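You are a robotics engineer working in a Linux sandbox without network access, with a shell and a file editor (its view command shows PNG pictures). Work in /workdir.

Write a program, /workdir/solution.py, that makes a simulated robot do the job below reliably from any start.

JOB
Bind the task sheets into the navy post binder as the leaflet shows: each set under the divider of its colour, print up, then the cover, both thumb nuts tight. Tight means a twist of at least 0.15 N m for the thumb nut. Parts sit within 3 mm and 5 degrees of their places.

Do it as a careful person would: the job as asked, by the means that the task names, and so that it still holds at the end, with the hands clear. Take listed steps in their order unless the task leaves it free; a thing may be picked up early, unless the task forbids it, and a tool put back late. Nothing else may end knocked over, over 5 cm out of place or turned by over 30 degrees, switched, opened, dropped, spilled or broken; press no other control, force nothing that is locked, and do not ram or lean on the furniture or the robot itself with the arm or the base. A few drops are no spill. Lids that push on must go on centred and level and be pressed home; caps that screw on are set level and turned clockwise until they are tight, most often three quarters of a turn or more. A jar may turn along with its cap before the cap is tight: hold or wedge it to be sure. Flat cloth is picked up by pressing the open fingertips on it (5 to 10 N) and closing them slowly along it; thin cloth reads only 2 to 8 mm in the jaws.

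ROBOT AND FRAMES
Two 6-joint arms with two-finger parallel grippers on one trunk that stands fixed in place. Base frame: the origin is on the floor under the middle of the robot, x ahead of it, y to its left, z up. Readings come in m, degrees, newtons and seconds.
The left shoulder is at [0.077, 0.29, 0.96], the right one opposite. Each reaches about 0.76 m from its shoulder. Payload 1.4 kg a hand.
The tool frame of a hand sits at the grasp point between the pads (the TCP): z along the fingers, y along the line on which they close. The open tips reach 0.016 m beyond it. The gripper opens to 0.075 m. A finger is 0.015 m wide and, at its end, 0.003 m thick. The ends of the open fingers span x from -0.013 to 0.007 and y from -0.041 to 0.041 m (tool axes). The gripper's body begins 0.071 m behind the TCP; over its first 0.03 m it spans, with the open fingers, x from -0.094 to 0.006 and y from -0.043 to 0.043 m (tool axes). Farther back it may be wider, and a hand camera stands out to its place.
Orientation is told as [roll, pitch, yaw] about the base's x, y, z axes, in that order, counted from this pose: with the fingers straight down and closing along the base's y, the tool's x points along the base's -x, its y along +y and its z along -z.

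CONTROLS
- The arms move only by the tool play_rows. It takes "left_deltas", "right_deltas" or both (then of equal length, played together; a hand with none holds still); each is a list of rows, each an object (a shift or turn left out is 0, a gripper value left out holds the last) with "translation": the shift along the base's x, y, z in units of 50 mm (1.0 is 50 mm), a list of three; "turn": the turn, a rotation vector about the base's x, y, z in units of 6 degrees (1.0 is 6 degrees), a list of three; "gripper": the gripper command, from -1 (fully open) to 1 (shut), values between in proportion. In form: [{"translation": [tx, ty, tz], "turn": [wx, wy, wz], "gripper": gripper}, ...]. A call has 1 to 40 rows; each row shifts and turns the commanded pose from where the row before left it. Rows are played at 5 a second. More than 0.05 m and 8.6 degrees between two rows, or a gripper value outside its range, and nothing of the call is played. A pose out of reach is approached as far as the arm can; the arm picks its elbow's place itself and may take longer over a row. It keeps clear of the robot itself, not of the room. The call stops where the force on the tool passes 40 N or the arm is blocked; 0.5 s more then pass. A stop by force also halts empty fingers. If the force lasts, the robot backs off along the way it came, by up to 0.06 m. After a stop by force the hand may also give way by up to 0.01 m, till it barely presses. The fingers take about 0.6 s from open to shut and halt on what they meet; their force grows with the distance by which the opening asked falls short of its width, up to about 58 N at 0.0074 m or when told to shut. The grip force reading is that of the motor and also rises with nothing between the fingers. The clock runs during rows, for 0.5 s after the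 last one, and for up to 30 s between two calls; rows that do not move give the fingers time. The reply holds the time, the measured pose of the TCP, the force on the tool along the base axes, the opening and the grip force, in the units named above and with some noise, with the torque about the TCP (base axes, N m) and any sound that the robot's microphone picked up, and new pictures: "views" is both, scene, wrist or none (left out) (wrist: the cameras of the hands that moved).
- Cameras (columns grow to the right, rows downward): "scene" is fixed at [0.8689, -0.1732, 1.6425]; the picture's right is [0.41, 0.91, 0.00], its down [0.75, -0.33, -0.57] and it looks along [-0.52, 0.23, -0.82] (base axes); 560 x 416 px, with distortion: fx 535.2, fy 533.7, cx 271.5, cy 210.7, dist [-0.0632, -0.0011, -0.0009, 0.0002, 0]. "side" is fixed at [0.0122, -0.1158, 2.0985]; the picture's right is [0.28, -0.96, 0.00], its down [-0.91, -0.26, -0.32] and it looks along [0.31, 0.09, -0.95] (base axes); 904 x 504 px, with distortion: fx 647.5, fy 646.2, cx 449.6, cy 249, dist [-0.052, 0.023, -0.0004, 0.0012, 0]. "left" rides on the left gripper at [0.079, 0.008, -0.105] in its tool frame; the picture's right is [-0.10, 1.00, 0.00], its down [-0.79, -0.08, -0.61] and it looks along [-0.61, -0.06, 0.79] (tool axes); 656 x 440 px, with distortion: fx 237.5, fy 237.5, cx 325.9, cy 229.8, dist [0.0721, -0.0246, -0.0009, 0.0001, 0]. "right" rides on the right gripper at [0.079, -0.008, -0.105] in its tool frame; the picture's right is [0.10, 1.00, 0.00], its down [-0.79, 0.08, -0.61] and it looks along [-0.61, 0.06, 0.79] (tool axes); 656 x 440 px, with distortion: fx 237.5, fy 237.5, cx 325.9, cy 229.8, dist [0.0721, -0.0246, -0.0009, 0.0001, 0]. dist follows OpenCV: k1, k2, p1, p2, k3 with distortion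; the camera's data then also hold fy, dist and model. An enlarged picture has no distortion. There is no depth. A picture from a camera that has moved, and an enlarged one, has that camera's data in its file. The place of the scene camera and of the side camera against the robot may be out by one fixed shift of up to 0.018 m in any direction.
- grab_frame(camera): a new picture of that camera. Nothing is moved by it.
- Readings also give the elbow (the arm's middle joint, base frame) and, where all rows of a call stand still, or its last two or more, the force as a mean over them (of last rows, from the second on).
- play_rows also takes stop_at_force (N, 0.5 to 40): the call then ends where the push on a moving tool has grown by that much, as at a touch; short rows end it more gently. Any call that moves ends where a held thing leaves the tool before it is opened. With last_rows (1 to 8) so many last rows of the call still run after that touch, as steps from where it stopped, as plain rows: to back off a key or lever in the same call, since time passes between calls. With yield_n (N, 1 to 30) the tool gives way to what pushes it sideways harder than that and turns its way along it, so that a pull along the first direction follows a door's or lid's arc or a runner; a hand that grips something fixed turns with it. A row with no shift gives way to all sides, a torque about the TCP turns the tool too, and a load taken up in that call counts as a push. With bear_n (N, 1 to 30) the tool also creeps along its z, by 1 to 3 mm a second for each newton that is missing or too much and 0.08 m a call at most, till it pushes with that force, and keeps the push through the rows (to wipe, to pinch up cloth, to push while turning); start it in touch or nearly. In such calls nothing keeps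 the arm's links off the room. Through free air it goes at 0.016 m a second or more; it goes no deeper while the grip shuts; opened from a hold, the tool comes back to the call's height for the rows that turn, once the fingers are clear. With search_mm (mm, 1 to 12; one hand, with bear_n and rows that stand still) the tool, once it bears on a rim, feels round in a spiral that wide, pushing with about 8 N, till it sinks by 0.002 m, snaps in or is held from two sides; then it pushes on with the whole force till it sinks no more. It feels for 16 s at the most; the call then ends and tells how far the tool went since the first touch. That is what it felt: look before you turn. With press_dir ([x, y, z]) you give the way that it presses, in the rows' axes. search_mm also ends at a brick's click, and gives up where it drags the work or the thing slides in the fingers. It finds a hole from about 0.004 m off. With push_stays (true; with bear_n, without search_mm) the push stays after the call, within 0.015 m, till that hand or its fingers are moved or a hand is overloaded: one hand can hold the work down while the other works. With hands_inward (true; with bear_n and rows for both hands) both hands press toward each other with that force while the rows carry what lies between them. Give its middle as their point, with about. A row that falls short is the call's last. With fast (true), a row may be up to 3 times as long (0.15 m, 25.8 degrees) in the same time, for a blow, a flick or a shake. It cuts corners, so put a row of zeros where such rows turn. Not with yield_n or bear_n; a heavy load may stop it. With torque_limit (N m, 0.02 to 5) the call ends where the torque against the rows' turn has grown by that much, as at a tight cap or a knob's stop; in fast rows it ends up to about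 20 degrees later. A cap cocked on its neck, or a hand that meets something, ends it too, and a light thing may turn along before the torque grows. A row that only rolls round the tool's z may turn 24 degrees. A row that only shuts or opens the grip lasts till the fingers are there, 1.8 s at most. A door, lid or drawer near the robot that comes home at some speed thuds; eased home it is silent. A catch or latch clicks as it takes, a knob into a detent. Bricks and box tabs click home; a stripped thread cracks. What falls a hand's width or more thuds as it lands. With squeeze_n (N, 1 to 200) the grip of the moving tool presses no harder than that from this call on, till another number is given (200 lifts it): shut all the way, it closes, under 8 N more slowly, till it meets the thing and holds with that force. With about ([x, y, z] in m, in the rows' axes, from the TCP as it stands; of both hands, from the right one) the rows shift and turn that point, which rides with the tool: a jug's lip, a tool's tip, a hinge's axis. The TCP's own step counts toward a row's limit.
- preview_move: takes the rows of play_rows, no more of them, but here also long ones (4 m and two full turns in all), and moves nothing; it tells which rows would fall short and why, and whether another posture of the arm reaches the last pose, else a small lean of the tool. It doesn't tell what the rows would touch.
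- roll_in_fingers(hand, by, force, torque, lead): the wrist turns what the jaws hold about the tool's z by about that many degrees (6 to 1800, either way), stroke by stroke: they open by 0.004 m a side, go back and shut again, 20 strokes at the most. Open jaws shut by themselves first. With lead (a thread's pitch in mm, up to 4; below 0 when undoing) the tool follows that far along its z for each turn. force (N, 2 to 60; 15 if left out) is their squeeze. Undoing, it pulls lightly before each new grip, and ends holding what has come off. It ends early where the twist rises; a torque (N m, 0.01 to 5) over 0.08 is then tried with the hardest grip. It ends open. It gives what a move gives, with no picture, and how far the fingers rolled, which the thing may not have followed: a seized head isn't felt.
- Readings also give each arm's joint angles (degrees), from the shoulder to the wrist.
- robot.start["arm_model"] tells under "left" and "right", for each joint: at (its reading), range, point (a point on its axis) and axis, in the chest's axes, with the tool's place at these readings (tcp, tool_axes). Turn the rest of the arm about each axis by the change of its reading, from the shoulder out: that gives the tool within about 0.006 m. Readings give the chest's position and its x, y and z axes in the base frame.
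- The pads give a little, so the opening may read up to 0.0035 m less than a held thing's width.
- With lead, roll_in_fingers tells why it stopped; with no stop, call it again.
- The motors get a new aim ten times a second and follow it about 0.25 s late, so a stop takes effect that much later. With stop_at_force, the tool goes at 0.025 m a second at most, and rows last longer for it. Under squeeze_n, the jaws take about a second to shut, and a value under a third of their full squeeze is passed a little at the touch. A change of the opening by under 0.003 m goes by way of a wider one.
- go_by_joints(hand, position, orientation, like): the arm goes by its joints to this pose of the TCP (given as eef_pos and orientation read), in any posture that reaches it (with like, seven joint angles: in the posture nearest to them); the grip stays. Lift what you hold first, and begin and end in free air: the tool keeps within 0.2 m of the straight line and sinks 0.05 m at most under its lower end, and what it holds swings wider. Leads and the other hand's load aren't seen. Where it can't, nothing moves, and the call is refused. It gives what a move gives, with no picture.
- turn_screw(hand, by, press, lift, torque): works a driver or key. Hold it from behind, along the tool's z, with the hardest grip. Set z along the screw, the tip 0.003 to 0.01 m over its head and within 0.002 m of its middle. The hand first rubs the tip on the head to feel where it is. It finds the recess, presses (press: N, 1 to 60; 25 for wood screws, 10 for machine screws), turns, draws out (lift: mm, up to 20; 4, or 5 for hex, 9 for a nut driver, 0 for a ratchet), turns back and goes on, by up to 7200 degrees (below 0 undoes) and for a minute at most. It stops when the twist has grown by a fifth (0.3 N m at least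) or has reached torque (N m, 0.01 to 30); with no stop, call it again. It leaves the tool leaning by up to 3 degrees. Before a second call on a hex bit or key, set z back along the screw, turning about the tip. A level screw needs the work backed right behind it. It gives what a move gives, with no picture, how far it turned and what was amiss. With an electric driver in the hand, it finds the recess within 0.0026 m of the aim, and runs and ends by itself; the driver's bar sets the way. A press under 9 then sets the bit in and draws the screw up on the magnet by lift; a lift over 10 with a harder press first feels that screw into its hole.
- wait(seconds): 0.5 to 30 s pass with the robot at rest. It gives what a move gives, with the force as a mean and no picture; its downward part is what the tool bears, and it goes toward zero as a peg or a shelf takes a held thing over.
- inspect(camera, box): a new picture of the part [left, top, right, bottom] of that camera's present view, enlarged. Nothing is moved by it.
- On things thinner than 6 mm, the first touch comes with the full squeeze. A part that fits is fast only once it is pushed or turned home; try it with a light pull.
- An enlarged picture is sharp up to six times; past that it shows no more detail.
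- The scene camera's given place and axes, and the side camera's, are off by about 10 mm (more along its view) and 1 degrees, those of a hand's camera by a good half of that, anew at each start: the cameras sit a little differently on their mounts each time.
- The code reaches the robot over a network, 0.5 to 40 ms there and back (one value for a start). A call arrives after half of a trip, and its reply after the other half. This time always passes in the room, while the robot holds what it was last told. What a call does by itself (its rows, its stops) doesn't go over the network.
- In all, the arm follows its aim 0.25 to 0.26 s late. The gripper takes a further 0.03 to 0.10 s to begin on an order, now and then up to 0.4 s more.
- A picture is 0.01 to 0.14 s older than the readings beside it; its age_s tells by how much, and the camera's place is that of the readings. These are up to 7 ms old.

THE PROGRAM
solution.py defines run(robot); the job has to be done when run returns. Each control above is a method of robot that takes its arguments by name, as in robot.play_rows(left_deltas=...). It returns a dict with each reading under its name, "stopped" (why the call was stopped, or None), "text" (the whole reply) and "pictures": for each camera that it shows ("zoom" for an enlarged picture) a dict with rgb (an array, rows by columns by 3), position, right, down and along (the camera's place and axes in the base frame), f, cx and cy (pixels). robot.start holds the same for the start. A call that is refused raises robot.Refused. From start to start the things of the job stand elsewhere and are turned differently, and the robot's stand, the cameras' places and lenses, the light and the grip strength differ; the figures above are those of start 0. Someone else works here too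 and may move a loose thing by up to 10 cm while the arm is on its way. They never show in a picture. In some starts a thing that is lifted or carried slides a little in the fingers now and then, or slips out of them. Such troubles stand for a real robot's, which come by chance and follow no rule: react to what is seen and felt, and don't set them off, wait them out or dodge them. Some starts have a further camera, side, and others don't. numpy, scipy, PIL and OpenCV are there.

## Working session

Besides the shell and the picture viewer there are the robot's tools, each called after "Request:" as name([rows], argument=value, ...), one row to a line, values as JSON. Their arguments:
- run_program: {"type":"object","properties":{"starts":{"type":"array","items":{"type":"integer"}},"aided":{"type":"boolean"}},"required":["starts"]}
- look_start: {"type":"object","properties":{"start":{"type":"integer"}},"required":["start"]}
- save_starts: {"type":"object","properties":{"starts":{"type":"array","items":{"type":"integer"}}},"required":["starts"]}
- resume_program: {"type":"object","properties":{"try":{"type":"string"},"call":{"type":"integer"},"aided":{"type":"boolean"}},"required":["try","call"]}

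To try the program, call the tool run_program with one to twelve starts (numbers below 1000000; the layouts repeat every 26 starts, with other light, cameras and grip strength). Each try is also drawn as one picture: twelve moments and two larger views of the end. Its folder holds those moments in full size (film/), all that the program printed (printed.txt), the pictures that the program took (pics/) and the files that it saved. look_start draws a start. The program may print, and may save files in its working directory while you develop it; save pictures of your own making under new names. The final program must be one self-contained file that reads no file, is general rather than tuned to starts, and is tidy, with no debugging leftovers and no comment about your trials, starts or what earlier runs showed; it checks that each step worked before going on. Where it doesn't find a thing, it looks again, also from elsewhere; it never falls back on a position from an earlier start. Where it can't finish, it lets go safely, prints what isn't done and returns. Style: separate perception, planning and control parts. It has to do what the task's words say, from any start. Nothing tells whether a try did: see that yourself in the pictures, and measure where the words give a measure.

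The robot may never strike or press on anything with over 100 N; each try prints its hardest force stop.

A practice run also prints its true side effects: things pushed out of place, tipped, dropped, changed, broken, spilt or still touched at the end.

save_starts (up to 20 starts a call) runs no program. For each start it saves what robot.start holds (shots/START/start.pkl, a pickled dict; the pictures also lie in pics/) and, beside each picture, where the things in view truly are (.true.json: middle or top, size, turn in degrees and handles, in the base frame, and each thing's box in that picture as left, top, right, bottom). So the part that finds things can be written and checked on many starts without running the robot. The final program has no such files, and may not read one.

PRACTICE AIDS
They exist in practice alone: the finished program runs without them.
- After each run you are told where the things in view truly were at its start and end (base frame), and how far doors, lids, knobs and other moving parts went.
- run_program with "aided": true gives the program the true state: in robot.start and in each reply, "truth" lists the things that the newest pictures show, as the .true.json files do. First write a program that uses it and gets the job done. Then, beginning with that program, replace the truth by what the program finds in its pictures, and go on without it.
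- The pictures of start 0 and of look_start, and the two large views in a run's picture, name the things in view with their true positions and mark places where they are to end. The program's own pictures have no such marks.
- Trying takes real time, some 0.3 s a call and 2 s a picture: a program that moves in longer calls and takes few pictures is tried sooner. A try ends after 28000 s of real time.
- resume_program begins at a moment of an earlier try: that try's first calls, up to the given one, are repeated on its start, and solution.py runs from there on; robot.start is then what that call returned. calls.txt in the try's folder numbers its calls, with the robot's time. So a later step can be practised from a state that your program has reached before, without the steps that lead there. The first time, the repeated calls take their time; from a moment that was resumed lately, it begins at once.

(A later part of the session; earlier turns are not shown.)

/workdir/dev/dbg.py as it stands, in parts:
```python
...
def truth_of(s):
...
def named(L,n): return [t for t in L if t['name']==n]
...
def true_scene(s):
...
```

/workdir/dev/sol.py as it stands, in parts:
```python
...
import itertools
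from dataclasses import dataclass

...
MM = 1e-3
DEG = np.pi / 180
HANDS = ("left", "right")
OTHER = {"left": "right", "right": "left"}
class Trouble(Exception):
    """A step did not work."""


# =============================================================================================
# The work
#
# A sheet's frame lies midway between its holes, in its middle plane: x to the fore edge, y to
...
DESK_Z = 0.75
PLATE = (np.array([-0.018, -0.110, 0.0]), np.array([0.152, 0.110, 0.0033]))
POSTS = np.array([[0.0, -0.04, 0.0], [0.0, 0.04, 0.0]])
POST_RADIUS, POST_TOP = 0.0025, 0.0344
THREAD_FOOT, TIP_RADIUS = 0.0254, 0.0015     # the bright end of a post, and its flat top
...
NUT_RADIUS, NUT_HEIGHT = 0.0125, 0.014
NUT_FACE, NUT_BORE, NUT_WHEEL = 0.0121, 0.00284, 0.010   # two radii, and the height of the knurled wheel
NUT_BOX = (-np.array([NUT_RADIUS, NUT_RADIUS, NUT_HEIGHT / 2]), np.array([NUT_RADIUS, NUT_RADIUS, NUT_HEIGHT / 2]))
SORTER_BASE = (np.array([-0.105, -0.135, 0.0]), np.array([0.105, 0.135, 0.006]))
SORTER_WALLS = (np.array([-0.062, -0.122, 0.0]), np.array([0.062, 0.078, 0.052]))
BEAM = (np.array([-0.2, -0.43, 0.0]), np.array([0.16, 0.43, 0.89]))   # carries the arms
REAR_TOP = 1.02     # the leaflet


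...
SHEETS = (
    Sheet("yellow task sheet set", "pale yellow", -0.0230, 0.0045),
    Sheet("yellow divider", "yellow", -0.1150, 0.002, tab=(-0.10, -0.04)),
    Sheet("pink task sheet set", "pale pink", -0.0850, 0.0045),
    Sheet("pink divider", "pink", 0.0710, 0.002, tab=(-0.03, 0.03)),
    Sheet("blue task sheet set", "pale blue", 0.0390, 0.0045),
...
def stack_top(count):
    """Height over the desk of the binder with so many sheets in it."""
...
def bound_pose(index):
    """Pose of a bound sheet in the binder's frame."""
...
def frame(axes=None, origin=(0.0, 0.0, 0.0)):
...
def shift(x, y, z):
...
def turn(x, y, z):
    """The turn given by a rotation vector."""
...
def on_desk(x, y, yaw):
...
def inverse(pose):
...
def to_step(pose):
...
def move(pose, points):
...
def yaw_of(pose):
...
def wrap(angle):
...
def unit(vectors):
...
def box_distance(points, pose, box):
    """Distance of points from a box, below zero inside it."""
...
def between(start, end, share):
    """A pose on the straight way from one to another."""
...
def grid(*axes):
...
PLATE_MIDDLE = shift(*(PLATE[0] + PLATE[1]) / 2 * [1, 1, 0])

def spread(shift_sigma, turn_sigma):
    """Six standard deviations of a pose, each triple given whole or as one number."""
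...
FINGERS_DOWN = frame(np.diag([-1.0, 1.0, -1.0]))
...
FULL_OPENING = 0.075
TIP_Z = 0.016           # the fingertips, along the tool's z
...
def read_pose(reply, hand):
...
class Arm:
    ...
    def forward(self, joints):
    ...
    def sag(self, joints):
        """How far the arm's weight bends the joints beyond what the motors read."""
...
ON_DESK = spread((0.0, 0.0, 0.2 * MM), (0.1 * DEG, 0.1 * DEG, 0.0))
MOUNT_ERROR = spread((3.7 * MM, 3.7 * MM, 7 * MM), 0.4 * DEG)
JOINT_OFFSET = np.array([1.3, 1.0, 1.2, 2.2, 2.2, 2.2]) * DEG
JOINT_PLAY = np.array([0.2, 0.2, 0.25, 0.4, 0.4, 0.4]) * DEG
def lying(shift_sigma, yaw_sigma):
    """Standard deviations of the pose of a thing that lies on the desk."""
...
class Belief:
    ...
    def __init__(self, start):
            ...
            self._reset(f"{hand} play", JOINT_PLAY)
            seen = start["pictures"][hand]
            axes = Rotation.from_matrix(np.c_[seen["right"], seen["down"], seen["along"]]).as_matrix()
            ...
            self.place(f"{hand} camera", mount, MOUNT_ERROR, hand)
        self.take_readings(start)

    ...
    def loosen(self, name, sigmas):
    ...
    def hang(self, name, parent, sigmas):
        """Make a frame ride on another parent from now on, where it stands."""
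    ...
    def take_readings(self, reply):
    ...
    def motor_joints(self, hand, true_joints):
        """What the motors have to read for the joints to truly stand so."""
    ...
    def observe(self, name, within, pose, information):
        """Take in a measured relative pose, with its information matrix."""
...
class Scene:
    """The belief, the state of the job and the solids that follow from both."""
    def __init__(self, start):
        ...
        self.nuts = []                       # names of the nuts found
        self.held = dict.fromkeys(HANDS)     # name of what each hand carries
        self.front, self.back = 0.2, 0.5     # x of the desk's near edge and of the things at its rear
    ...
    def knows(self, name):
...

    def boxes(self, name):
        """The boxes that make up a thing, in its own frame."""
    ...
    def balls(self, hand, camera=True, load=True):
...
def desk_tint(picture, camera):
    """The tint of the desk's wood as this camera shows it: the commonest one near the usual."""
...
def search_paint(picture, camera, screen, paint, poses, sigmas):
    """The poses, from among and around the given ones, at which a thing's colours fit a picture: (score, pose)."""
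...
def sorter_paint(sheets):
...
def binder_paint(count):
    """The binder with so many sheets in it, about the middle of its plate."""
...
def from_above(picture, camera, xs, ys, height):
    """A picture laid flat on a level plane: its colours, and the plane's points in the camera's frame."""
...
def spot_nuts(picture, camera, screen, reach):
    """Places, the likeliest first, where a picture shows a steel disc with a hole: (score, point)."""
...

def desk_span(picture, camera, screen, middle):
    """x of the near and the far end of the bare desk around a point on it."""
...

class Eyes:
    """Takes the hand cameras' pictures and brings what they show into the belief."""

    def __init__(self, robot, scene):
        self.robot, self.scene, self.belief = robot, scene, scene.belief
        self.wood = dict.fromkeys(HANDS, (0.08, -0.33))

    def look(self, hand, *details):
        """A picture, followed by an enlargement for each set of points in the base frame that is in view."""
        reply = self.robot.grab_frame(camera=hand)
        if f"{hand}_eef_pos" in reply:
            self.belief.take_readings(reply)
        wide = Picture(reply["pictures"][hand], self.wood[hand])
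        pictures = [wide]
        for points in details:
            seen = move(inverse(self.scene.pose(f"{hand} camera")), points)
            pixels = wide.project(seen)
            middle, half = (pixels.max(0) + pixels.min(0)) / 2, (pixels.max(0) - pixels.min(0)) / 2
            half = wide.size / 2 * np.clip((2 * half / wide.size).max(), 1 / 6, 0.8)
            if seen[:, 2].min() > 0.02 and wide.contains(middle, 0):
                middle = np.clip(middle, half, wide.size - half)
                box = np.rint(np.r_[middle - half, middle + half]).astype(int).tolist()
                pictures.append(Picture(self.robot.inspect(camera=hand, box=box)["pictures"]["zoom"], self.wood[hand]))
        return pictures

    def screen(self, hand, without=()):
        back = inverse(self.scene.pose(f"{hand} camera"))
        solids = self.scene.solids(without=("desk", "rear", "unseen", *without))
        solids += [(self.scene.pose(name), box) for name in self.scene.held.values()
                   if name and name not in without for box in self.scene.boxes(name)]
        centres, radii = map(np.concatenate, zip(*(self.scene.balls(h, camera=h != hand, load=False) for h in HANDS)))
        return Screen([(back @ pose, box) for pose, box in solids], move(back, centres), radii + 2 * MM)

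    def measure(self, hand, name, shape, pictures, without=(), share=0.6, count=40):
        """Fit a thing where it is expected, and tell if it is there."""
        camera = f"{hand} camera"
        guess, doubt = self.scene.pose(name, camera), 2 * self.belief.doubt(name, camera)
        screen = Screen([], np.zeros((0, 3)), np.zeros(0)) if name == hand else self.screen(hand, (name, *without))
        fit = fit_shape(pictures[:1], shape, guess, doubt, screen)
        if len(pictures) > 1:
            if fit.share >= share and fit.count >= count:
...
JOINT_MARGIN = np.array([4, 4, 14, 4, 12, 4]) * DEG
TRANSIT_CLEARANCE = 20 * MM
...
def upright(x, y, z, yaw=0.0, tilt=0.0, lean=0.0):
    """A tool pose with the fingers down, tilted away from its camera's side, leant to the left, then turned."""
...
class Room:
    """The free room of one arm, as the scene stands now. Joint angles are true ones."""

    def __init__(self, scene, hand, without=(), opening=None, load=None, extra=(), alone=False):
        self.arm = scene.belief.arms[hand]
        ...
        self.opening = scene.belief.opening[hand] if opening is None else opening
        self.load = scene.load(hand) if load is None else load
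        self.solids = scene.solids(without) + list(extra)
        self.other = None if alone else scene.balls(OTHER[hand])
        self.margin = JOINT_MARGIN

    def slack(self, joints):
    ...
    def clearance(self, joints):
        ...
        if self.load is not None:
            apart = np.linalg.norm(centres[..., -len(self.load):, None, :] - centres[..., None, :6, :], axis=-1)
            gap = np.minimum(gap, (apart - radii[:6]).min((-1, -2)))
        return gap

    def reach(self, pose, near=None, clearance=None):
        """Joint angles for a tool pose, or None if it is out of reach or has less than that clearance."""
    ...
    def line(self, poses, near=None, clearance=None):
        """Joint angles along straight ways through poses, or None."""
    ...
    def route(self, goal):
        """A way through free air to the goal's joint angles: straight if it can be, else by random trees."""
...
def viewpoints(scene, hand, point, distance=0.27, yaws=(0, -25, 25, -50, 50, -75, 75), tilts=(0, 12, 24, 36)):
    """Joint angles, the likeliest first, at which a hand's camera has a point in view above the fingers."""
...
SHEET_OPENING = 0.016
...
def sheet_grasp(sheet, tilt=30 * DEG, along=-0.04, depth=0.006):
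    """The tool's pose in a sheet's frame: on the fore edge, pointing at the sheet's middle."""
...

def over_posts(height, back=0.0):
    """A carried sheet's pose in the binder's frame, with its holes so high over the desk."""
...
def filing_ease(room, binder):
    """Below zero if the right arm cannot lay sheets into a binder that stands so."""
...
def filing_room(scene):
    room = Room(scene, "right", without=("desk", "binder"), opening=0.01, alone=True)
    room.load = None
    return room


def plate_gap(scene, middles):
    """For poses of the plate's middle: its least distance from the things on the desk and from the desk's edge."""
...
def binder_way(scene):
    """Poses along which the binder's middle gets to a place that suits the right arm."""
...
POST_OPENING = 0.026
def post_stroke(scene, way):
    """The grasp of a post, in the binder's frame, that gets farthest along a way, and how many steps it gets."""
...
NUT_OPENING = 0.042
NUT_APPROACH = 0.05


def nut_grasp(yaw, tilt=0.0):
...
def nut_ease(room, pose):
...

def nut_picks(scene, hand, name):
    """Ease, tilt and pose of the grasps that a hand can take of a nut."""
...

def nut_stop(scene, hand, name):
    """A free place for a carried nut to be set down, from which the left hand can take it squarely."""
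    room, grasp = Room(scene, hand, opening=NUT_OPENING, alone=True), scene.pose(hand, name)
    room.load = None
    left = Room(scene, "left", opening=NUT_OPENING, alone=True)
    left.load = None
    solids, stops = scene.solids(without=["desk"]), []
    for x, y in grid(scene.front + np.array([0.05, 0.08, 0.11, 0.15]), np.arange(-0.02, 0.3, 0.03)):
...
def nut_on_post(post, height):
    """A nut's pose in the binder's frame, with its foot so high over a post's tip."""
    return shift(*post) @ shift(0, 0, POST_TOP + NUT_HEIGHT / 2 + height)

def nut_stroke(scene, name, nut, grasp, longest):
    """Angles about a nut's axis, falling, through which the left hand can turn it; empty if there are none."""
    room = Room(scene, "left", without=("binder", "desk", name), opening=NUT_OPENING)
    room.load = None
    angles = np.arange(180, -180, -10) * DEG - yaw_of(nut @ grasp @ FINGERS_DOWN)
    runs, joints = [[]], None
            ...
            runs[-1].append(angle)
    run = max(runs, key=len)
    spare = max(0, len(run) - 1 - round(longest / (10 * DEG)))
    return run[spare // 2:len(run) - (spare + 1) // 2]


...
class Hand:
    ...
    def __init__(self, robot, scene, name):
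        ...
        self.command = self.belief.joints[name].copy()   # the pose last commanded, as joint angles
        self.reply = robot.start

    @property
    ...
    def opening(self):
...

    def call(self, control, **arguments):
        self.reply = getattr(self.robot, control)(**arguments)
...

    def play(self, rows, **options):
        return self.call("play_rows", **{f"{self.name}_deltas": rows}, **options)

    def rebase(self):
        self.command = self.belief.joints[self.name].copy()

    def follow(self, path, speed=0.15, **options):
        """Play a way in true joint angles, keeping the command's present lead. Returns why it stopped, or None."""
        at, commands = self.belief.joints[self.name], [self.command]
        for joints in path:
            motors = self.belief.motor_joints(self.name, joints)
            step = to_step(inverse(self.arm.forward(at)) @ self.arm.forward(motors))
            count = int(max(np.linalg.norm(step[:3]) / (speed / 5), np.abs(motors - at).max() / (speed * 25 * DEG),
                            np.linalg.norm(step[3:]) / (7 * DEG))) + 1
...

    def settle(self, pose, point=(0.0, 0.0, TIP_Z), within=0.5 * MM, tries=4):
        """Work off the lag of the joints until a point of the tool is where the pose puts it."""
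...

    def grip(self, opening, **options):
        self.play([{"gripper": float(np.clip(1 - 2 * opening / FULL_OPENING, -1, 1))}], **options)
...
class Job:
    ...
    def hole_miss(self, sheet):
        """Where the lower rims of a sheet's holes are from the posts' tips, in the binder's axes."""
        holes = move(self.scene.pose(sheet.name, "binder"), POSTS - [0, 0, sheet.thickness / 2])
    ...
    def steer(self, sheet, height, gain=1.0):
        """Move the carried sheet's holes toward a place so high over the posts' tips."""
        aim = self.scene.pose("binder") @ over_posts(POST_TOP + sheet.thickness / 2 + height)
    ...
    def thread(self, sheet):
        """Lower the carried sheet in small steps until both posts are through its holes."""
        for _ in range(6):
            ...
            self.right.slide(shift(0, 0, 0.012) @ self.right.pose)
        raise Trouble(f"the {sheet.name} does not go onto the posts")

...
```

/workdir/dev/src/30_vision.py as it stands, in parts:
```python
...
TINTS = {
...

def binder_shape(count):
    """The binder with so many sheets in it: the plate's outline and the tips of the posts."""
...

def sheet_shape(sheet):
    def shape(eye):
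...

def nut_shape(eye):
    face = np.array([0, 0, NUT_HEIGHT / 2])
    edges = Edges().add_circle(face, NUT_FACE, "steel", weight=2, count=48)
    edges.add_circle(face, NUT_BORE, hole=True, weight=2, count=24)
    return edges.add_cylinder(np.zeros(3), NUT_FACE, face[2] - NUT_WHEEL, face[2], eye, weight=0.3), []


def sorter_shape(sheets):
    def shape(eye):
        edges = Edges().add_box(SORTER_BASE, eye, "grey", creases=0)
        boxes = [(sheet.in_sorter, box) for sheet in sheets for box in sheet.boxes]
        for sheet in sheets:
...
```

```bash
cd /workdir/dev; cp -r src src_v1; python3 - <<'E'
def sub(f,a,b):
    s=open(f).read(); assert a in s,(f,a); open(f,'w').write(s.replace(a,b))
def cut(f,a,b,new):
    s=open(f).read(); i=s.index(a); j=s.index(b,i) if b else len(s); open(f,'w').write(s[:i]+new+s[j:])
sub('src/00_head.py','''    """A step did not work."""
''','''    """A step did not work."""


class Slipped(Trouble):
    """What a hand carried has left its fingers."""
''')
sub('src/00_head.py',"NUT_FACE, NUT_BORE, NUT_WHEEL = 0.0121, 0.00284, 0.010   # two radii, and the height of the knurled wheel\n",
"NUT_FACE, NUT_HUB, NUT_BORE = 0.0121, 0.0075, 0.00284   # radii\nNUT_WHEEL = 0.010                            # the height of the knurled wheel, which stands on the hub\n")
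sub('src/00_head.py','''def spread(''','''def spread(''')
# estimation
cut('src/20_est.py','''            seen = start["pictures"][hand]''','''        self.take_readings(start)''','''        for camera, seen in start["pictures"].items():
            pose = frame(Rotation.from_matrix(np.c_[seen["right"], seen["down"], seen["along"]]).as_matrix(),
                         seen["position"])
            if camera in HANDS:
                self.place(f"{camera} camera", inverse(read_pose(start, camera)) @ pose, MOUNT_ERROR, camera)
            else:
                self.place(f"{camera} camera", pose, STAND_ERROR)
''')
sub('src/20_est.py','JOINT_OFFSET =','STAND_ERROR = spread(12 * MM, 0.8 * DEG)\nJOINT_OFFSET =')
sub('src/20_est.py','''        self.held =''','''        self.screwed = {}                    # for the index of a post, the nut that is on it
        self.held =''')
sub('src/20_est.py','''    def boxes(self, name):''','''    def loose_nuts(self):
        return [name for name in self.nuts if name not in self.screwed.values()]

    def support(self, point):
        """The height of the level surface under a point."""
        for name in ("binder", "sorter"):
            if self.knows(name):
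                low, high = self.boxes(name)[0]
                local = move(inverse(self.pose(name)), point)
                if ((low < local) & (local < high))[:2].all():
                    return DESK_Z + high[2]
        return DESK_Z

    def boxes(self, name):''')
# vision
cut('src/30_vision.py','def binder_shape','def sheet_shape','''def binder_shape(count, plate=True, posts=True):
    """The binder with so many sheets in it: the plate's outline and the tips of the posts."""
    def shape(eye):
        edges = Edges().add_box(PLATE, eye, "navy", creases=0) if plate else Edges()
        for post in POSTS if posts else ():
            edges.add_cylinder(post, POST_RADIUS, THREAD_FOOT, POST_TOP - 2 * MM, eye, weight=2)
            edges.add_circle(post + [0, 0, POST_TOP], TIP_RADIUS, count=12)
        boxes = [(bound_pose(i), box) for i in range(count) for box in SHEETS[i].boxes]
        return edges, boxes
    return shape


''')
cut('src/30_vision.py','def nut_shape','def sorter_shape','''def nut_shape(eye):
    top, waist = NUT_HEIGHT / 2, NUT_HEIGHT / 2 - NUT_WHEEL
    near, far = (top, waist) if eye[2] > 0 else (waist, top)
    edges = Edges().add_circle(np.array([0, 0, near]), NUT_FACE, "steel", weight=2, count=48)
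    edges.add_circle(np.array([0, 0, np.sign(eye[2]) * top]), NUT_BORE, hole=True, weight=2, count=24)
    if eye[2] <= 0:
        edges.add_circle(np.array([0, 0, -top]), NUT_HUB, count=24)
    return edges.add_cylinder(np.zeros(3), NUT_FACE, far, near, eye, weight=0.6), []


''')
cut('src/40_search.py','def desk_span',None,'''def nut_postures():
    """The ways in which a nut may lie, each with the height of its middle and a handicap."""
    postures = [(np.eye(4), NUT_HEIGHT / 2, 0.0), (turn(np.pi, 0, 0), NUT_HEIGHT / 2, 0.04)]
    for tilt, count, height in ((17, 4, 0.009), (39, 8, 0.010)):
        postures += [(turn(0, 0, 2 * np.pi * i / count) @ turn(0, tilt * DEG, 0), height, 0.04) for i in range(count)]
    return postures


def desk_span(picture, camera, screen, middle):
    """x of the near and of the far end of the bare desk on either side of a given x; None where it is not seen."""
    xs, ys = np.arange(0.1, 0.8, 0.005), np.arange(-0.04, 0.54, 0.005)
    colours, seen, known = from_above(picture, camera, xs, ys, DESK_Z)
    known &= ~screen.hides(seen.reshape(-1, 3)).reshape(known.shape)
    other = (known & (picture.likeness(colours, TINTS["wood"]) < 0.3)).astype(np.float32)
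    near = xs[(xs < middle - 0.04) & (other.sum(1) > 0.5 * known.sum(1) + 5)]
    far = xs[(xs > middle + 0.04) & (cv2.blur(other, (17, 9)) > 0.55).any(1)]
    return near.max() if len(near) else None, far.min() if len(far) else None


''')
open('src/45_eyes.py','w').write('''class Eyes:
    """Takes pictures and brings what they show into the belief."""

    def __init__(self, robot, scene):
        self.robot, self.scene, self.belief = robot, scene, scene.belief
        self.fixed = [camera for camera in robot.start["pictures"] if camera not in HANDS]
        self.wood = {camera: desk_tint(Picture(data), self.place_of(camera))
                     for camera, data in robot.start["pictures"].items()}

    def place_of(self, camera):
        return self.scene.pose(f"{camera} camera")

    def look(self, camera, *details):
        """A picture, followed by an enlargement for each set of points in the base frame that is in view."""
        reply = self.robot.grab_frame(camera=camera)
        if "left_eef_pos" in reply:
            self.belief.take_readings(reply)
        wide = Picture(reply["pictures"][camera], self.wood[camera])
        return [wide] + [zoom for points in details for zoom in self.enlarge(camera, wide, points)]

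    def enlarge(self, camera, wide, points):
        """A list with an enlargement round some points, empty if they are out of view."""
        seen = move(inverse(self.place_of(camera)), points)
        pixels = wide.project(seen)
        middle, half = (pixels.max(0) + pixels.min(0)) / 2, (pixels.max(0) - pixels.min(0)) / 2
        if seen[:, 2].min() < 0.02 or not wide.contains(middle, 0):
            return []
        half = wide.size / 2 * np.clip((2 * half / wide.size).max(), 1 / 6, 0.8)
        middle = np.clip(middle, half, wide.size - half)
        box = np.rint(np.r_[middle - half, middle + half]).astype(int).tolist()
        return [Picture(self.robot.inspect(camera=camera, box=box)["pictures"]["zoom"], self.wood[camera])]

    def round_posts(self, back=0.0):
        """The region to enlarge for the posts' tips and the holes of a sheet that is held so far back."""
        return move(self.scene.pose("binder"), grid([-0.022, 0.02 + back], [-0.052, 0.052], [0.02, 0.045 + back / 2]))

    def round_nut(self, name):
        return self.scene.pose(name)[:3, 3] + grid(*[[-0.022, 0.022]] * 3)

    def screen(self, camera, without=(), margin=0.0):
        scene, back = self.scene, inverse(self.place_of(camera))
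        solids = scene.solids(without=("desk", "rear", "unseen", "beam", *without)) + [(np.eye(4), BEAM_SLAB)]
        solids += [(scene.pose(name), box) for name in scene.held.values()
                   if name and name not in without for box in scene.boxes(name)]
        centres, radii = map(np.concatenate, zip(*(scene.balls(h, camera=h != camera, load=False) for h in HANDS)))
        return Screen([(back @ pose, (low - margin, high + margin)) for pose, (low, high) in solids],
                      move(back, centres), radii + 2 * MM)

    # ----- things where they are expected -----

    def fit(self, camera, name, shape, pictures, without=()):
        guess, doubt = self.scene.pose(name, f"{camera} camera"), 2 * self.belief.doubt(name, f"{camera} camera")
        screen = Screen([]) if name == camera else self.screen(camera, (name, *without))
        fit = fit_shape(pictures[:1], shape, guess, doubt, screen)
        if len(pictures) > 1:
            if fit.share > 0.6 and fit.count > 80:
                guess, doubt = fit.pose, np.linalg.inv(np.linalg.inv(doubt) + fit.information / 16)
            fit = fit_shape(pictures, shape, guess, doubt, screen)
        return fit

    def measure(self, camera, name, shape, pictures, without=(), share=0.6, count=40):
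        """Fit a thing where it is expected, and tell if it is there."""
        fit = self.fit(camera, name, shape, pictures, without)
        seen = fit.share >= share and fit.count >= count
        if seen:
            self.belief.observe(name, f"{camera} camera", fit.pose, fit.information)
        return seen

    def fingers(self, hand):
        """Learn from the open fingers how the camera sits on its hand."""
        tips = move(self.scene.pose(hand), grid([-0.025, 0.015], [-0.055, 0.055], [-0.015, 0.025]))
        return self.measure(hand, hand, finger_shape(self.belief.opening[hand]), self.look(hand, tips), share=0.75)

    def sorter(self, hand, pictures):
        sheets = self.scene.filed
        return self.measure(hand, "sorter", sorter_shape(sheets), pictures, [s.name for s in sheets], 0.55, 100)

    def sheet(self, hand, sheet, pictures, without=()):
        return self.measure(hand, sheet.name, sheet_shape(sheet), pictures, without, count=80)

    def binder(self, hand, pictures):
        """Measure the binder; once the cover hides its plate, by way of the cover."""
        count = self.scene.bound
        if count < len(SHEETS):
            return self.measure(hand, "binder", binder_shape(count), pictures, count=80)
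        self.belief.loosen(SHEETS[-1].name, spread((0.3 * MM, 0.3 * MM, 0), (0, 0, 0.2 * DEG)))
        return self.sheet(hand, SHEETS[-1], pictures, without=["binder"])

    def posts(self, hand, pictures):
        return self.measure(hand, "binder", binder_shape(self.scene.bound, plate=False), pictures, count=25)

    def nut(self, hand, name, pictures=None):
        pictures = pictures or self.look(hand, self.round_nut(name))
        return self.measure(hand, name, nut_shape, pictures, share=0.68, count=50)

    # ----- things anywhere on the desk -----

    def spot(self, camera, name, picture):
        """The sorter or the binder by its colours: how well it fits, and its pose."""
        scene = self.scene
        if name == "sorter":
            paint, without = sorter_paint(scene.filed), [sheet.name for sheet in scene.filed]
            places = grid(np.arange(0.28, 0.62, 0.03), np.arange(-0.4, 0.3, 0.02), np.arange(-24, 25, 12) * DEG)
        else:
            paint, without = binder_paint(scene.bound), list(scene.screwed.values())
            places = grid(np.arange(0.24, 0.64, 0.04), np.arange(-0.3, 0.7, 0.04), np.arange(0, 360, 20) * DEG)
        score, pose = search_paint(picture, self.place_of(camera), self.screen(camera, (name, *without)), paint,
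                                   [on_desk(*place) for place in places], spread((0.015, 0.012, 0), (0, 0, 8 * DEG)))
        return score, pose if name == "sorter" else pose @ inverse(PLATE_MIDDLE)

    def hint(self, name):
        """Where the fixed cameras see the sorter or the binder, or None."""
        score, pose = max((self.spot(camera, name, self.look(camera)[0]) for camera in self.fixed),
                          key=lambda pair: pair[0])
        return pose if score > 0.25 else None

    def settle_on(self, hand, name, pose):
        """Start a thing afresh at a pose that a hand's camera has just seen roughly."""
        seen = inverse(self.place_of(hand)) @ pose
        self.belief.place(name, pose, lying(0.05, 15 * DEG))
        self.belief.observe(name, f"{hand} camera", seen, np.diag(spread(0.012, 5 * DEG) ** -2.0))

    def find_sorter(self, hand):
        pictures = self.look(hand)
        score, pose = self.spot(hand, "sorter", pictures[0])
        if score < 0.3:
            return False
        self.settle_on(hand, "sorter", pose)
        for sheet in self.scene.filed:
            if not self.scene.knows(sheet.name):
                self.belief.place(sheet.name, sheet.in_sorter, IN_SLOT, "sorter")
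        return self.sorter(hand, pictures)

    def find_binder(self, hand):
        """Find the plate, then see at which of its two long edges the posts stand."""
        pictures, scene = self.look(hand), self.scene
        score, pose = self.spot(hand, "binder", pictures[0])
        if score < 0.3:
            return False
        ways = []
        for side in (0, np.pi):
            self.settle_on(hand, "binder", pose @ PLATE_MIDDLE @ turn(0, 0, side) @ inverse(PLATE_MIDDLE))
            outline = (sheet_shape(SHEETS[-1]), SHEETS[-1].name) if scene.bound == len(SHEETS) else (binder_shape(scene.bound, posts=False), "binder")
            if self.measure(hand, outline[1], outline[0], pictures, ["binder", *scene.screwed.values()], count=80):
                zooms = self.enlarge(hand, pictures[0], self.round_posts())
                fits = [self.fit(hand, "binder", binder_shape(scene.bound, plate=False), zooms or pictures)]
                fits += [self.fit(hand, name, nut_shape, zooms or pictures) for name in scene.screwed.values()]
                ways.append((max(fit.share * (fit.count > 20) for fit in fits), scene.pose("binder"), zooms))
        ways.sort(key=lambda way: -way[0])
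        if not ways or ways[0][0] < max([0.5] + [way[0] + 0.15 for way in ways[1:]]):
            return False
        self.settle_on(hand, "binder", ways[0][1])
        return self.binder(hand, pictures + ways[0][2])

    def nut_spots(self, camera, picture):
        """Where a picture shows what may be a nut that is not known yet."""
        scene = self.scene
        spots = spot_nuts(picture, self.place_of(camera), self.screen(camera, ["binder"], -2 * MM),
                          ((scene.front - 0.03, -0.55), (scene.back + 0.04, 0.7)))
        known = [scene.pose(name)[:3, 3] for name in scene.nuts]
        apart = 0.02 if camera in HANDS else 0.045
        return [(score, point) for score, point in spots
                if score > 0.52 and all(np.linalg.norm((point - other)[:2]) > apart for other in known)]

    def find_nuts(self, hand, wide, tries=3, near=None):
        """Take up to so many close looks at what may be nuts, and note those that are."""
        spots = self.nut_spots(hand, wide)
        if near is not None:
            spots.sort(key=lambda spot: 4 * min(0.06, np.linalg.norm((spot[1] - near)[:2])) - spot[0])
        for _, point in spots[:tries]:
            if len(self.scene.nuts) == len(POSTS):
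                return
            camera = self.place_of(hand)
            eye, bore = camera[:3, 3], point + [0, 0, NUT_HEIGHT / 2]
            pictures = self.enlarge(hand, wide, point + grid(*[[-0.022, 0.022]] * 3)) or [wide]
            screen, fits = self.screen(hand, ["binder", "sorter"]), []
            for posture, height, handicap in nut_postures():
                axis = posture[:3, 2] * np.sign(posture[2, 2]) * NUT_HEIGHT / 2
                level = self.scene.support(point) + height + axis[2]
                pose = shift(*eye + (bore - eye) * (level - eye[2]) / (bore[2] - eye[2]) - axis) @ posture
                fit = fit_shape(pictures, nut_shape, inverse(camera) @ pose,
                                np.diag(spread(3 * MM, (6 * DEG, 6 * DEG, 0)) ** 2), screen)
                fits.append((fit.share - handicap if fit.count > 60 else 0, fit))
            share, fit = max(fits, key=lambda pair: pair[0])
            if share > 0.7:
                name = next(f"thumb nut {i}" for i in (1, 2) if f"thumb nut {i}" not in self.scene.nuts)
                self.belief.place(name, camera @ fit.pose, spread(0.015, (10 * DEG, 10 * DEG, 0)))
                self.belief.observe(name, f"{hand} camera", fit.pose, fit.information)
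                self.scene.nuts.append(name)

    def desk(self, hand, picture):
        middle = self.scene.pose("sorter")[0, 3]
        return desk_span(picture, self.place_of(hand), self.screen(hand, margin=0.012), middle)


''')
sub('src/00_head.py','''BEAM = (np.array([-0.2, -0.43, 0.0]), np.array([0.16, 0.43, 0.89]))   # carries the arms
''','''BEAM = (np.array([-0.2, -0.43, 0.0]), np.array([0.16, 0.43, 0.89]))   # carries the arms
BEAM_SLAB = (np.array([-0.2, -0.43, 0.82]), BEAM[1])
''')
sub('src/20_est.py','MOUNT_ERROR =','IN_SLOT = spread((0.5 * MM, 1 * MM, 1 * MM), (0.1 * DEG, 0.7 * DEG, 0.1 * DEG))\nMOUNT_ERROR =')
# planning
sub('src/50_plan.py','''        self.margin = JOINT_MARGIN
''','''        self.front, self.margin = scene.front, JOINT_MARGIN
''')
cut('src/50_plan.py','''            apart = np.linalg.norm(centres[..., -len''','''        return gap
''','''            load = centres[..., -len(self.load):, :]
            apart = np.linalg.norm(load[..., None, :] - centres[..., None, :6, :], axis=-1)
            over_desk = load[..., 0].mean(-1) - self.front - 0.01
            gap = np.minimum(gap, np.minimum((apart - radii[:6]).min((-1, -2)), over_desk))
''')
sub('src/50_plan.py','opening=None, load=None, extra=(), alone=False)','opening=None, empty=False, alone=False)')
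sub('src/50_plan.py','scene.load(hand) if load is None else load','None if empty else scene.load(hand)')
sub('src/50_plan.py','scene.solids(without) + list(extra)','scene.solids(without)')
s=open('src/55_task.py').read()
s=s.replace('''    room = Room(scene, "right", without=("desk", "binder"), opening=0.01, alone=True)
    room.load = None
    return room
''','''    return Room(scene, "right", without=("desk", "binder"), opening=0.01, empty=True, alone=True)
''').replace('''opening=NUT_OPENING, alone=True), scene.pose(hand, name)
    room.load = None
    left = Room(scene, "left", opening=NUT_OPENING, alone=True)
    left.load = None
''','''opening=NUT_OPENING, empty=True, alone=True), scene.pose(hand, name)
    left = Room(scene, "left", opening=NUT_OPENING, empty=True, alone=True)
''').replace('''name), opening=NUT_OPENING)
    room.load = None
''','''name), opening=NUT_OPENING, empty=True)
''').replace('''def over_posts(''','''def sheet_exit(scene):
    """Tool poses that take the carried sheet, within its own plane, to where it is free of the sorter."""
    room, tool, sorter = Room(scene, "right", alone=True), scene.pose("right"), scene.pose("sorter")
    first = shift(0, 0, 0.04) @ tool
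    ways = grid([0.08, 0.12, 0.16, 0.18, 0.2], [0.0, 0.03, 0.06, 0.09], np.array([0, -10, -20, 10]) * DEG)
    for up, back, swing in sorted(ways, key=lambda way: way[0] + way[1] + 0.15 * abs(way[2])):
        end = shift(*tool[:3, 3] + [0, 0, up] - back * sorter[:3, 0]) @ turn(*swing * sorter[:3, 1]) @ frame(tool[:3, :3])
        joints = room.reach(end, room.here, TRANSIT_CLEARANCE)
        if joints is None:
            continue
        load = move(end, room.load[:, :3]) + np.array([0.03, 0.06, 0.09])[:, None, None] * sorter[:3, 1]
        if (min(box_distance(load, *solid).min() for solid in room.solids) > TRANSIT_CLEARANCE
                and room.line([first, end], room.here) is not None):
            return first, end
    raise Trouble("the sheet has no way out of the sorter")


def over_posts(''').replace('''def plate_gap(''','''def binder_suits(scene):
    binder = scene.pose("binder")
    return filing_ease(filing_room(scene), binder) > 0.1 and plate_gap(scene, [binder @ PLATE_MIDDLE])[0] > 0


def plate_gap(''')
open('src/55_task.py','w').write(s)
# control
cut('src/60_ctl.py','    def call(','    def rebase','''    def play(self, rows, **options):
        """Returns why the rows were stopped, or None."""
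        reply = self.robot.play_rows(**{f"{self.name}_deltas": rows}, **options)
        self.belief.take_readings(reply)
        if reply["stopped"]:
            self.rebase()
            load = self.scene.held[self.name]
            if load and "left the tool" in reply["stopped"]:
                self.scene.held[self.name] = None
                raise Slipped(f"the {load} slipped out of the fingers")
        return reply["stopped"]

''')
sub('src/60_ctl.py','        self.reply = robot.start\n','')
cut('src/60_ctl.py','    def follow(','    def settle','''    def follow(self, path, speed, keep_corners=False, **options):
        """Play a way in true joint angles, keeping the command's present lead. Returns why it stopped, or None."""
        motors = np.array([self.belief.joints[self.name]] + [self.belief.motor_joints(self.name, at) for at in path])
        poses = self.arm.forward(motors)
        steps = np.array([to_step(inverse(a) @ b) for a, b in zip(poses, poses[1:])])
        counts = 1e-6 + np.max([np.linalg.norm(steps[:, :3], axis=1) / (speed / 5),
                                np.linalg.norm(steps[:, 3:], axis=1) / (7.5 * DEG),
                                np.abs(np.diff(motors, axis=0)).max(1) / (speed * 25 * DEG)], 0)
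        marks = np.r_[0, np.cumsum(np.ceil(counts) if keep_corners else counts)]
        samples = np.linspace(0, marks[-1], int(np.ceil(marks[-1])) + 1)
        commands = self.command - motors[0] + np.array([np.interp(samples, marks, joint) for joint in motors.T]).T
        poses = self.arm.forward(commands)
        rows = [{"translation": ((b[:3, 3] - a[:3, 3]) / ROW_SHIFT).tolist(),
                 "turn": (Rotation.from_matrix(b[:3, :3] @ a[:3, :3].T).as_rotvec() / ROW_TURN).tolist()}
                for a, b in zip(poses, poses[1:])]
        self.command = commands[-1]
        for first in range(0, len(rows), 40):
            stopped = self.play(rows[first:first + 40], **options)
            if stopped:
                return stopped
        return None

    def travel(self, goal, speed=0.18):
        """Go through free air to true joint angles."""
        stopped = self.follow(self.room().route(goal)[1:], speed, keep_corners=True)
        if stopped or np.linalg.norm(self.pose[:3, 3] - self.arm.forward(goal)[:3, 3]) > 0.02:
            raise Trouble(f"the {self.name} arm did not get through: {stopped or 'it fell short'}")

    def go_to(self, pose):
        joints = self.room().reach(pose)
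        if joints is None:
            raise Trouble(f"a pose is out of the {self.name} arm's reach")
        self.travel(joints)

    def try_slide(self, *poses, speed=0.06, **options):
        """Go straight through tool poses. Returns why it was stopped, or None."""
        room = self.room(alone=True)
        room.margin = np.full(6, 0.5 * DEG)
        path = room.line([self.pose, *poses], room.here)
        if path is None:
            raise Trouble(f"a pose is out of the {self.name} arm's reach")
        return self.follow(path[1:], speed, **options)

    def slide(self, *poses, speed=0.06):
        stopped = self.try_slide(*poses, speed=speed)
        if stopped:
            raise Trouble(f"the {self.name} hand was {stopped}")

    def rise(self, height):
        """Go straight up, as far toward that height as the arm reaches."""
        for share in (1.0, 0.6, 0.3):
            if self.room(alone=True).reach(shift(0, 0, share * height) @ self.pose) is not None:
                return self.slide(shift(0, 0, share * height) @ self.pose, speed=0.08)

''')
cut('src/60_ctl.py','    def grip(',None,'''    def open(self, opening):
        self.scene.held[self.name] = None
        if abs(self.opening - opening) > 1.5 * MM:
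            self.play([{"gripper": float(np.clip(1 - 2 * opening / FULL_OPENING, -1, 1))}])

    def shut(self, thinnest=-1.0, thickest=1.0):
        """Grip as hard as the hand can, and tell if what is between the fingers is that thick."""
        self.play([{"gripper": 1.0}], squeeze_n=200)
        return thinnest < self.opening < thickest

    def carry(self, name, sigmas):
        self.belief.hang(name, self.name, sigmas)
        self.scene.held[self.name] = name


''')
E
cat > src/70_job.py <<'E'
# =============================================================================================
# The job
# =============================================================================================

REST = {"left": upright(0.30, 0.58, 1.03, tilt=15 * DEG), "right": upright(0.28, -0.42, 1.03, tilt=15 * DEG)}
TIGHTENING = 0.2    # N m at which a stroke ends; the job asks for 0.15


class Job:
    def __init__(self, robot):
        self.scene = Scene(robot.start)
        self.belief = self.scene.belief
        self.eyes = Eyes(robot, self.scene)
        self.hands = {name: Hand(robot, self.scene, name) for name in HANDS}
        self.left, self.right = self.hands["left"], self.hands["right"]
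        self.watch = None     # the left hand's pose while its camera watches the posts
        self.tight = set()    # posts whose nut is tight

    def do(self):
        self.persist(self.survey)
        for sheet in SHEETS:
            self.persist(self.bind_sheet, sheet, tries=6)
        self.rest(self.right)
        for post in (1, 0):
            self.persist(self.fasten, post, tries=6)
        self.persist(self.fasten, 1)

    def persist(self, step, *arguments, tries=3):
        for left in reversed(range(tries)):
            try:
                return step(*arguments)
            except Trouble as trouble:
                if not left:
                    raise
                print(f"Trying again: {trouble}.")
                self.back_off()

    def back_off(self):
        for hand in self.hands.values():
            if hand.room().clearance(hand.room().here) < TRANSIT_CLEARANCE:
                if not self.scene.held[hand.name]:
                    hand.open(hand.opening + 0.012)
                with suppress(Trouble):
                    hand.rise(0.04)

    def undone(self):
        return ([f"the {sheet.name} is not bound" for sheet in SHEETS[self.scene.bound:]]
                + [f"the nut of post {post + 1} is not tight" for post in (0, 1) if post not in self.tight])

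    def finish(self):
        for hand in self.hands.values():
            with suppress(Trouble):
                hand.rise(0.05)
            with suppress(Trouble):
                self.rest(hand)

    # ----- looking -----

    def rest(self, hand):
        if np.linalg.norm((hand.pose - REST[hand.name])[:3, 3]) > 0.02:
            hand.go_to(REST[hand.name])

    def look_at(self, hand, point, **options):
        """Bring a hand's camera to bear on a point, and tell if that could be done."""
        for joints in itertools.islice(viewpoints(self.scene, hand.name, point, **options), 3):
            try:
                path = hand.room().route(joints)
            except Trouble:
                continue
            hand.travel(joints, path)
            return True
        return False

    def find(self, hand, name):
        """Look for the sorter or the binder: from here, where the fixed cameras see it, then along the desk."""
        see = self.eyes.find_sorter if name == "sorter" else self.eyes.find_binder
        if see(hand.name):
            return
        side = 1 if hand is self.left else -1
        for yaw, y in ((0, 0.2), (30, 0.4), (-30, 0.0), (15, 0.3)):
            hint = self.eyes.hint(name)
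            point = np.array([0.42, side * y, DESK_Z]) if hint is None else (hint @ PLATE_MIDDLE if name == "binder" else hint)[:3, 3]
            if self.look_at(hand, point, distance=0.34, yaws=(yaw, yaw / 2, 0, -yaw)) and see(hand.name):
                return
        raise Trouble(f"the {name} is not to be found")

    def see_binder(self, *details):
        """Measure the binder with the left camera; if it is not where it was, find it and return False."""
        if self.eyes.binder("left", self.eyes.look("left", *details)):
            return True
        self.find(self.left, "binder")
        return False

    def survey(self):
        scene, eyes = self.scene, self.eyes
        for hand in HANDS:
            eyes.fingers(hand)
        self.find(self.left, "sorter")
        self.find(self.left, "binder")
        spans = []
        for yaw in (-40, 40):
            self.look_at(self.left, (scene.pose("binder") @ PLATE_MIDDLE)[:3, 3], yaws=(yaw, yaw / 2, 0))
            pictures = eyes.look("left", eyes.round_posts(0.02))
            if not eyes.binder("left", pictures):
                raise Trouble("the binder is not where it was")
            eyes.sorter("left", pictures[:1])
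            spans.append(eyes.desk("left", pictures[0]))
            fronts, backs = ([span[i] for span in spans if span[i] is not None] for i in (0, 1))
            scene.front = max(fronts, default=scene.pose("sorter")[0, 3] + SORTER_BASE[0][0] - 0.03)
            scene.back = min(backs, default=scene.pose("sorter")[0, 3] + SORTER_BASE[1][0] + 0.03)
            eyes.find_nuts("left", pictures[0], tries=2)
        eyes.fingers("left")
        for yaw in (0, 40):
            self.look_at(self.right, scene.pose("sorter")[:3, 3] + [0, -0.05, 0.1], yaws=(yaw, yaw / 2, 0))
            if not eyes.sorter("right", eyes.look("right")):
                self.find(self.right, "sorter")
        eyes.fingers("right")

    # ----- the binder -----

    def turn_binder(self):
        """Take the binder by a post and slide it to where the right hand can lay sheets into it."""
        hand, scene = self.left, self.scene
        if not scene.held["right"]:
            self.rest(self.right)
        way = binder_way(scene)
        while way:
            grasp, steps = post_stroke(scene, way)
            if grasp is None:
                raise Trouble("the binder's posts are out of reach")
            hand.open(POST_OPENING)
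            hand.go_to(shift(0, 0, 0.07) @ scene.pose("binder") @ grasp)
            for height in (0.035, 0.0):
                if not self.see_binder():
                    return
                hand.slide(shift(0, 0, height) @ scene.pose("binder") @ grasp)
            hand.settle(scene.pose("binder") @ grasp, within=1 * MM)
            if not hand.shut(2 * MM, 6.5 * MM):
                raise Trouble("the fingers missed the post")
            held = inverse(PLATE_MIDDLE) @ grasp
            stopped = hand.try_slide(*[shift(0, 0, 1.5 * MM) @ middle @ held for middle in way[:steps]], speed=0.1)
            binder = hand.pose @ inverse(grasp)
            self.belief.place("binder", on_desk(*binder[:2, 3], yaw_of(binder)), lying(0.008, 6 * DEG))
            hand.open(POST_OPENING)
            hand.rise(0.07)
            self.look_at(hand, (scene.pose("binder") @ PLATE_MIDDLE)[:3, 3])
            if not self.see_binder() or stopped:
                return
            way = way[steps:]

    def watch_posts(self):
        """See to it that the binder suits the right hand and that the left camera looks at its posts."""
        scene = self.scene
        for _ in range(6):
            if not binder_suits(scene):
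                self.turn_binder()
                continue
            posts = move(scene.pose("binder"), [0.02, 0.01, 0.03])
            if self.watch is not None and np.linalg.norm(move(self.watch, posts) - move(inverse(self.left.pose), posts)) < 0.005 \
                    and np.linalg.norm(posts - self.watched) < 0.02:
                return
            if self.look_at(self.left, posts, distance=0.3):
                self.watch, self.watched = inverse(self.left.pose), posts
                self.see_binder(self.eyes.round_posts())
        raise Trouble("the binder does not get to a place where it can be filled")

    # ----- the sheets -----

    def bind_sheet(self, sheet):
        scene = self.scene
        if scene.bound > SHEETS.index(sheet):
            return self.flatten(sheet)
        if not scene.held["right"]:
            if sheet not in scene.filed:
                self.find_sheet(sheet)
            self.watch_posts()
            self.take_sheet(sheet)
        self.watch_posts()
        self.present_sheet(sheet)
        self.thread(sheet)
        self.release_sheet(sheet)
        self.flatten(sheet)

    def find_sheet(self, sheet):
        """Find a sheet that has fallen."""
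        hand, scene = self.right, self.scene
        hand.open(SHEET_OPENING)
        self.belief.place(sheet.name, sheet.in_sorter, IN_SLOT + spread((2 * MM, 0.02, 2 * MM), 2 * DEG), "sorter")
        scene.filed.append(sheet)
        self.look_at(hand, move(scene.pose(sheet.name), [0.1, 0, 0]))
        if not self.eyes.sheet("right", sheet, self.eyes.look("right")):
            scene.filed.remove(sheet)
            for camera in self.eyes.fixed + ["left"]:
                self.eyes.look(camera)
            raise RuntimeError(f"the {sheet.name} is lost")

    def take_sheet(self, sheet):
        hand, scene = self.right, self.scene
        grasp = sheet_grasp(sheet)
        hand.open(SHEET_OPENING)
        hand.go_to(shift(0, 0, 0.055) @ scene.pose(sheet.name) @ grasp)
        pictures = self.eyes.look("right")
        if not self.eyes.sorter("right", pictures):
            self.find(hand, "sorter")
            raise Trouble("the sorter is not where it was")
        if not self.eyes.sheet("right", sheet, pictures):
            scene.filed.remove(sheet)
            raise Trouble(f"the {sheet.name} is not where it was")
        hand.slide(shift(0, 0, 0.03) @ scene.pose(sheet.name) @ grasp)
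        hand.slide(scene.pose(sheet.name) @ grasp)
        hand.settle(scene.pose(sheet.name) @ grasp, within=1.5 * MM)
        if not hand.shut(sheet.thickness - 1.7 * MM, sheet.thickness + 1.5 * MM):
            raise Trouble(f"the fingers missed the {sheet.name}")
        hand.carry(sheet.name, spread((2 * MM, 2 * MM, 1 * MM), 2 * DEG))
        scene.filed.remove(sheet)
        hand.slide(*sheet_exit(scene), speed=0.09)

    def present_sheet(self, sheet):
        """Bring the carried sheet under the left camera, and see how it sits in the fingers."""
        hand, scene = self.right, self.scene
        hand.go_to(scene.pose("binder") @ over_posts(0.065, 0.035) @ scene.pose("right", sheet.name))
        pictures = self.eyes.look("left", self.eyes.round_posts(0.035))
        for _ in range(3):
            self.belief.loosen(sheet.name, spread((7 * MM, 7 * MM, 0.5 * MM), (1 * DEG, 1 * DEG, 5 * DEG)))
            if self.eyes.sheet("left", sheet, pictures):
                break
        else:
            raise Trouble(f"the {sheet.name} is not seen in the hand")
        if not self.eyes.binder("left", pictures):
            hand.go_to(hand.pose)
            self.find(self.left, "binder")
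            raise Trouble("the binder is not where it was")

    def hole_miss(self, sheet):
        """Where the lower rims of a sheet's holes are from the posts' tips, in the binder's axes."""
        holes = move(self.scene.pose(sheet.name, "binder"), POSTS - [0, 0, sheet.thickness / 2])
        return holes - POSTS - [0, 0, POST_TOP]

    def steer(self, sheet, height, gain=1.0):
        """Move the carried sheet's holes toward a place so high over the posts' tips."""
        aim = self.scene.pose("binder") @ over_posts(POST_TOP + sheet.thickness / 2 + height)
        self.right.slide(between(self.right.pose, aim @ self.scene.pose("right", sheet.name), gain))

    def see_holes(self, sheet):
        pictures = self.eyes.look("left", self.eyes.round_posts())
        for sigma in (0.7 * MM, 5 * MM):
            self.belief.loosen(sheet.name, spread((sigma, sigma, 0.7 * MM), (0.3 * DEG, 0.3 * DEG, sigma / 0.08)))
            if self.eyes.sheet("left", sheet, pictures):
                return pictures
        raise Trouble(f"the {sheet.name} is not seen in the hand")

    def thread(self, sheet):
        """Lower the carried sheet in small steps until both posts are through its holes."""
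        for attempt in range(4):
            self.steer(sheet, 0.010)
            pictures = self.see_holes(sheet)
            if attempt:
                self.belief.loosen("binder", spread((1.5 * MM, 1.5 * MM, 0), (0, 0, 1 * DEG)))
                if not self.eyes.binder("left", pictures):
                    break
            pressed = 0
            for _ in range(26):
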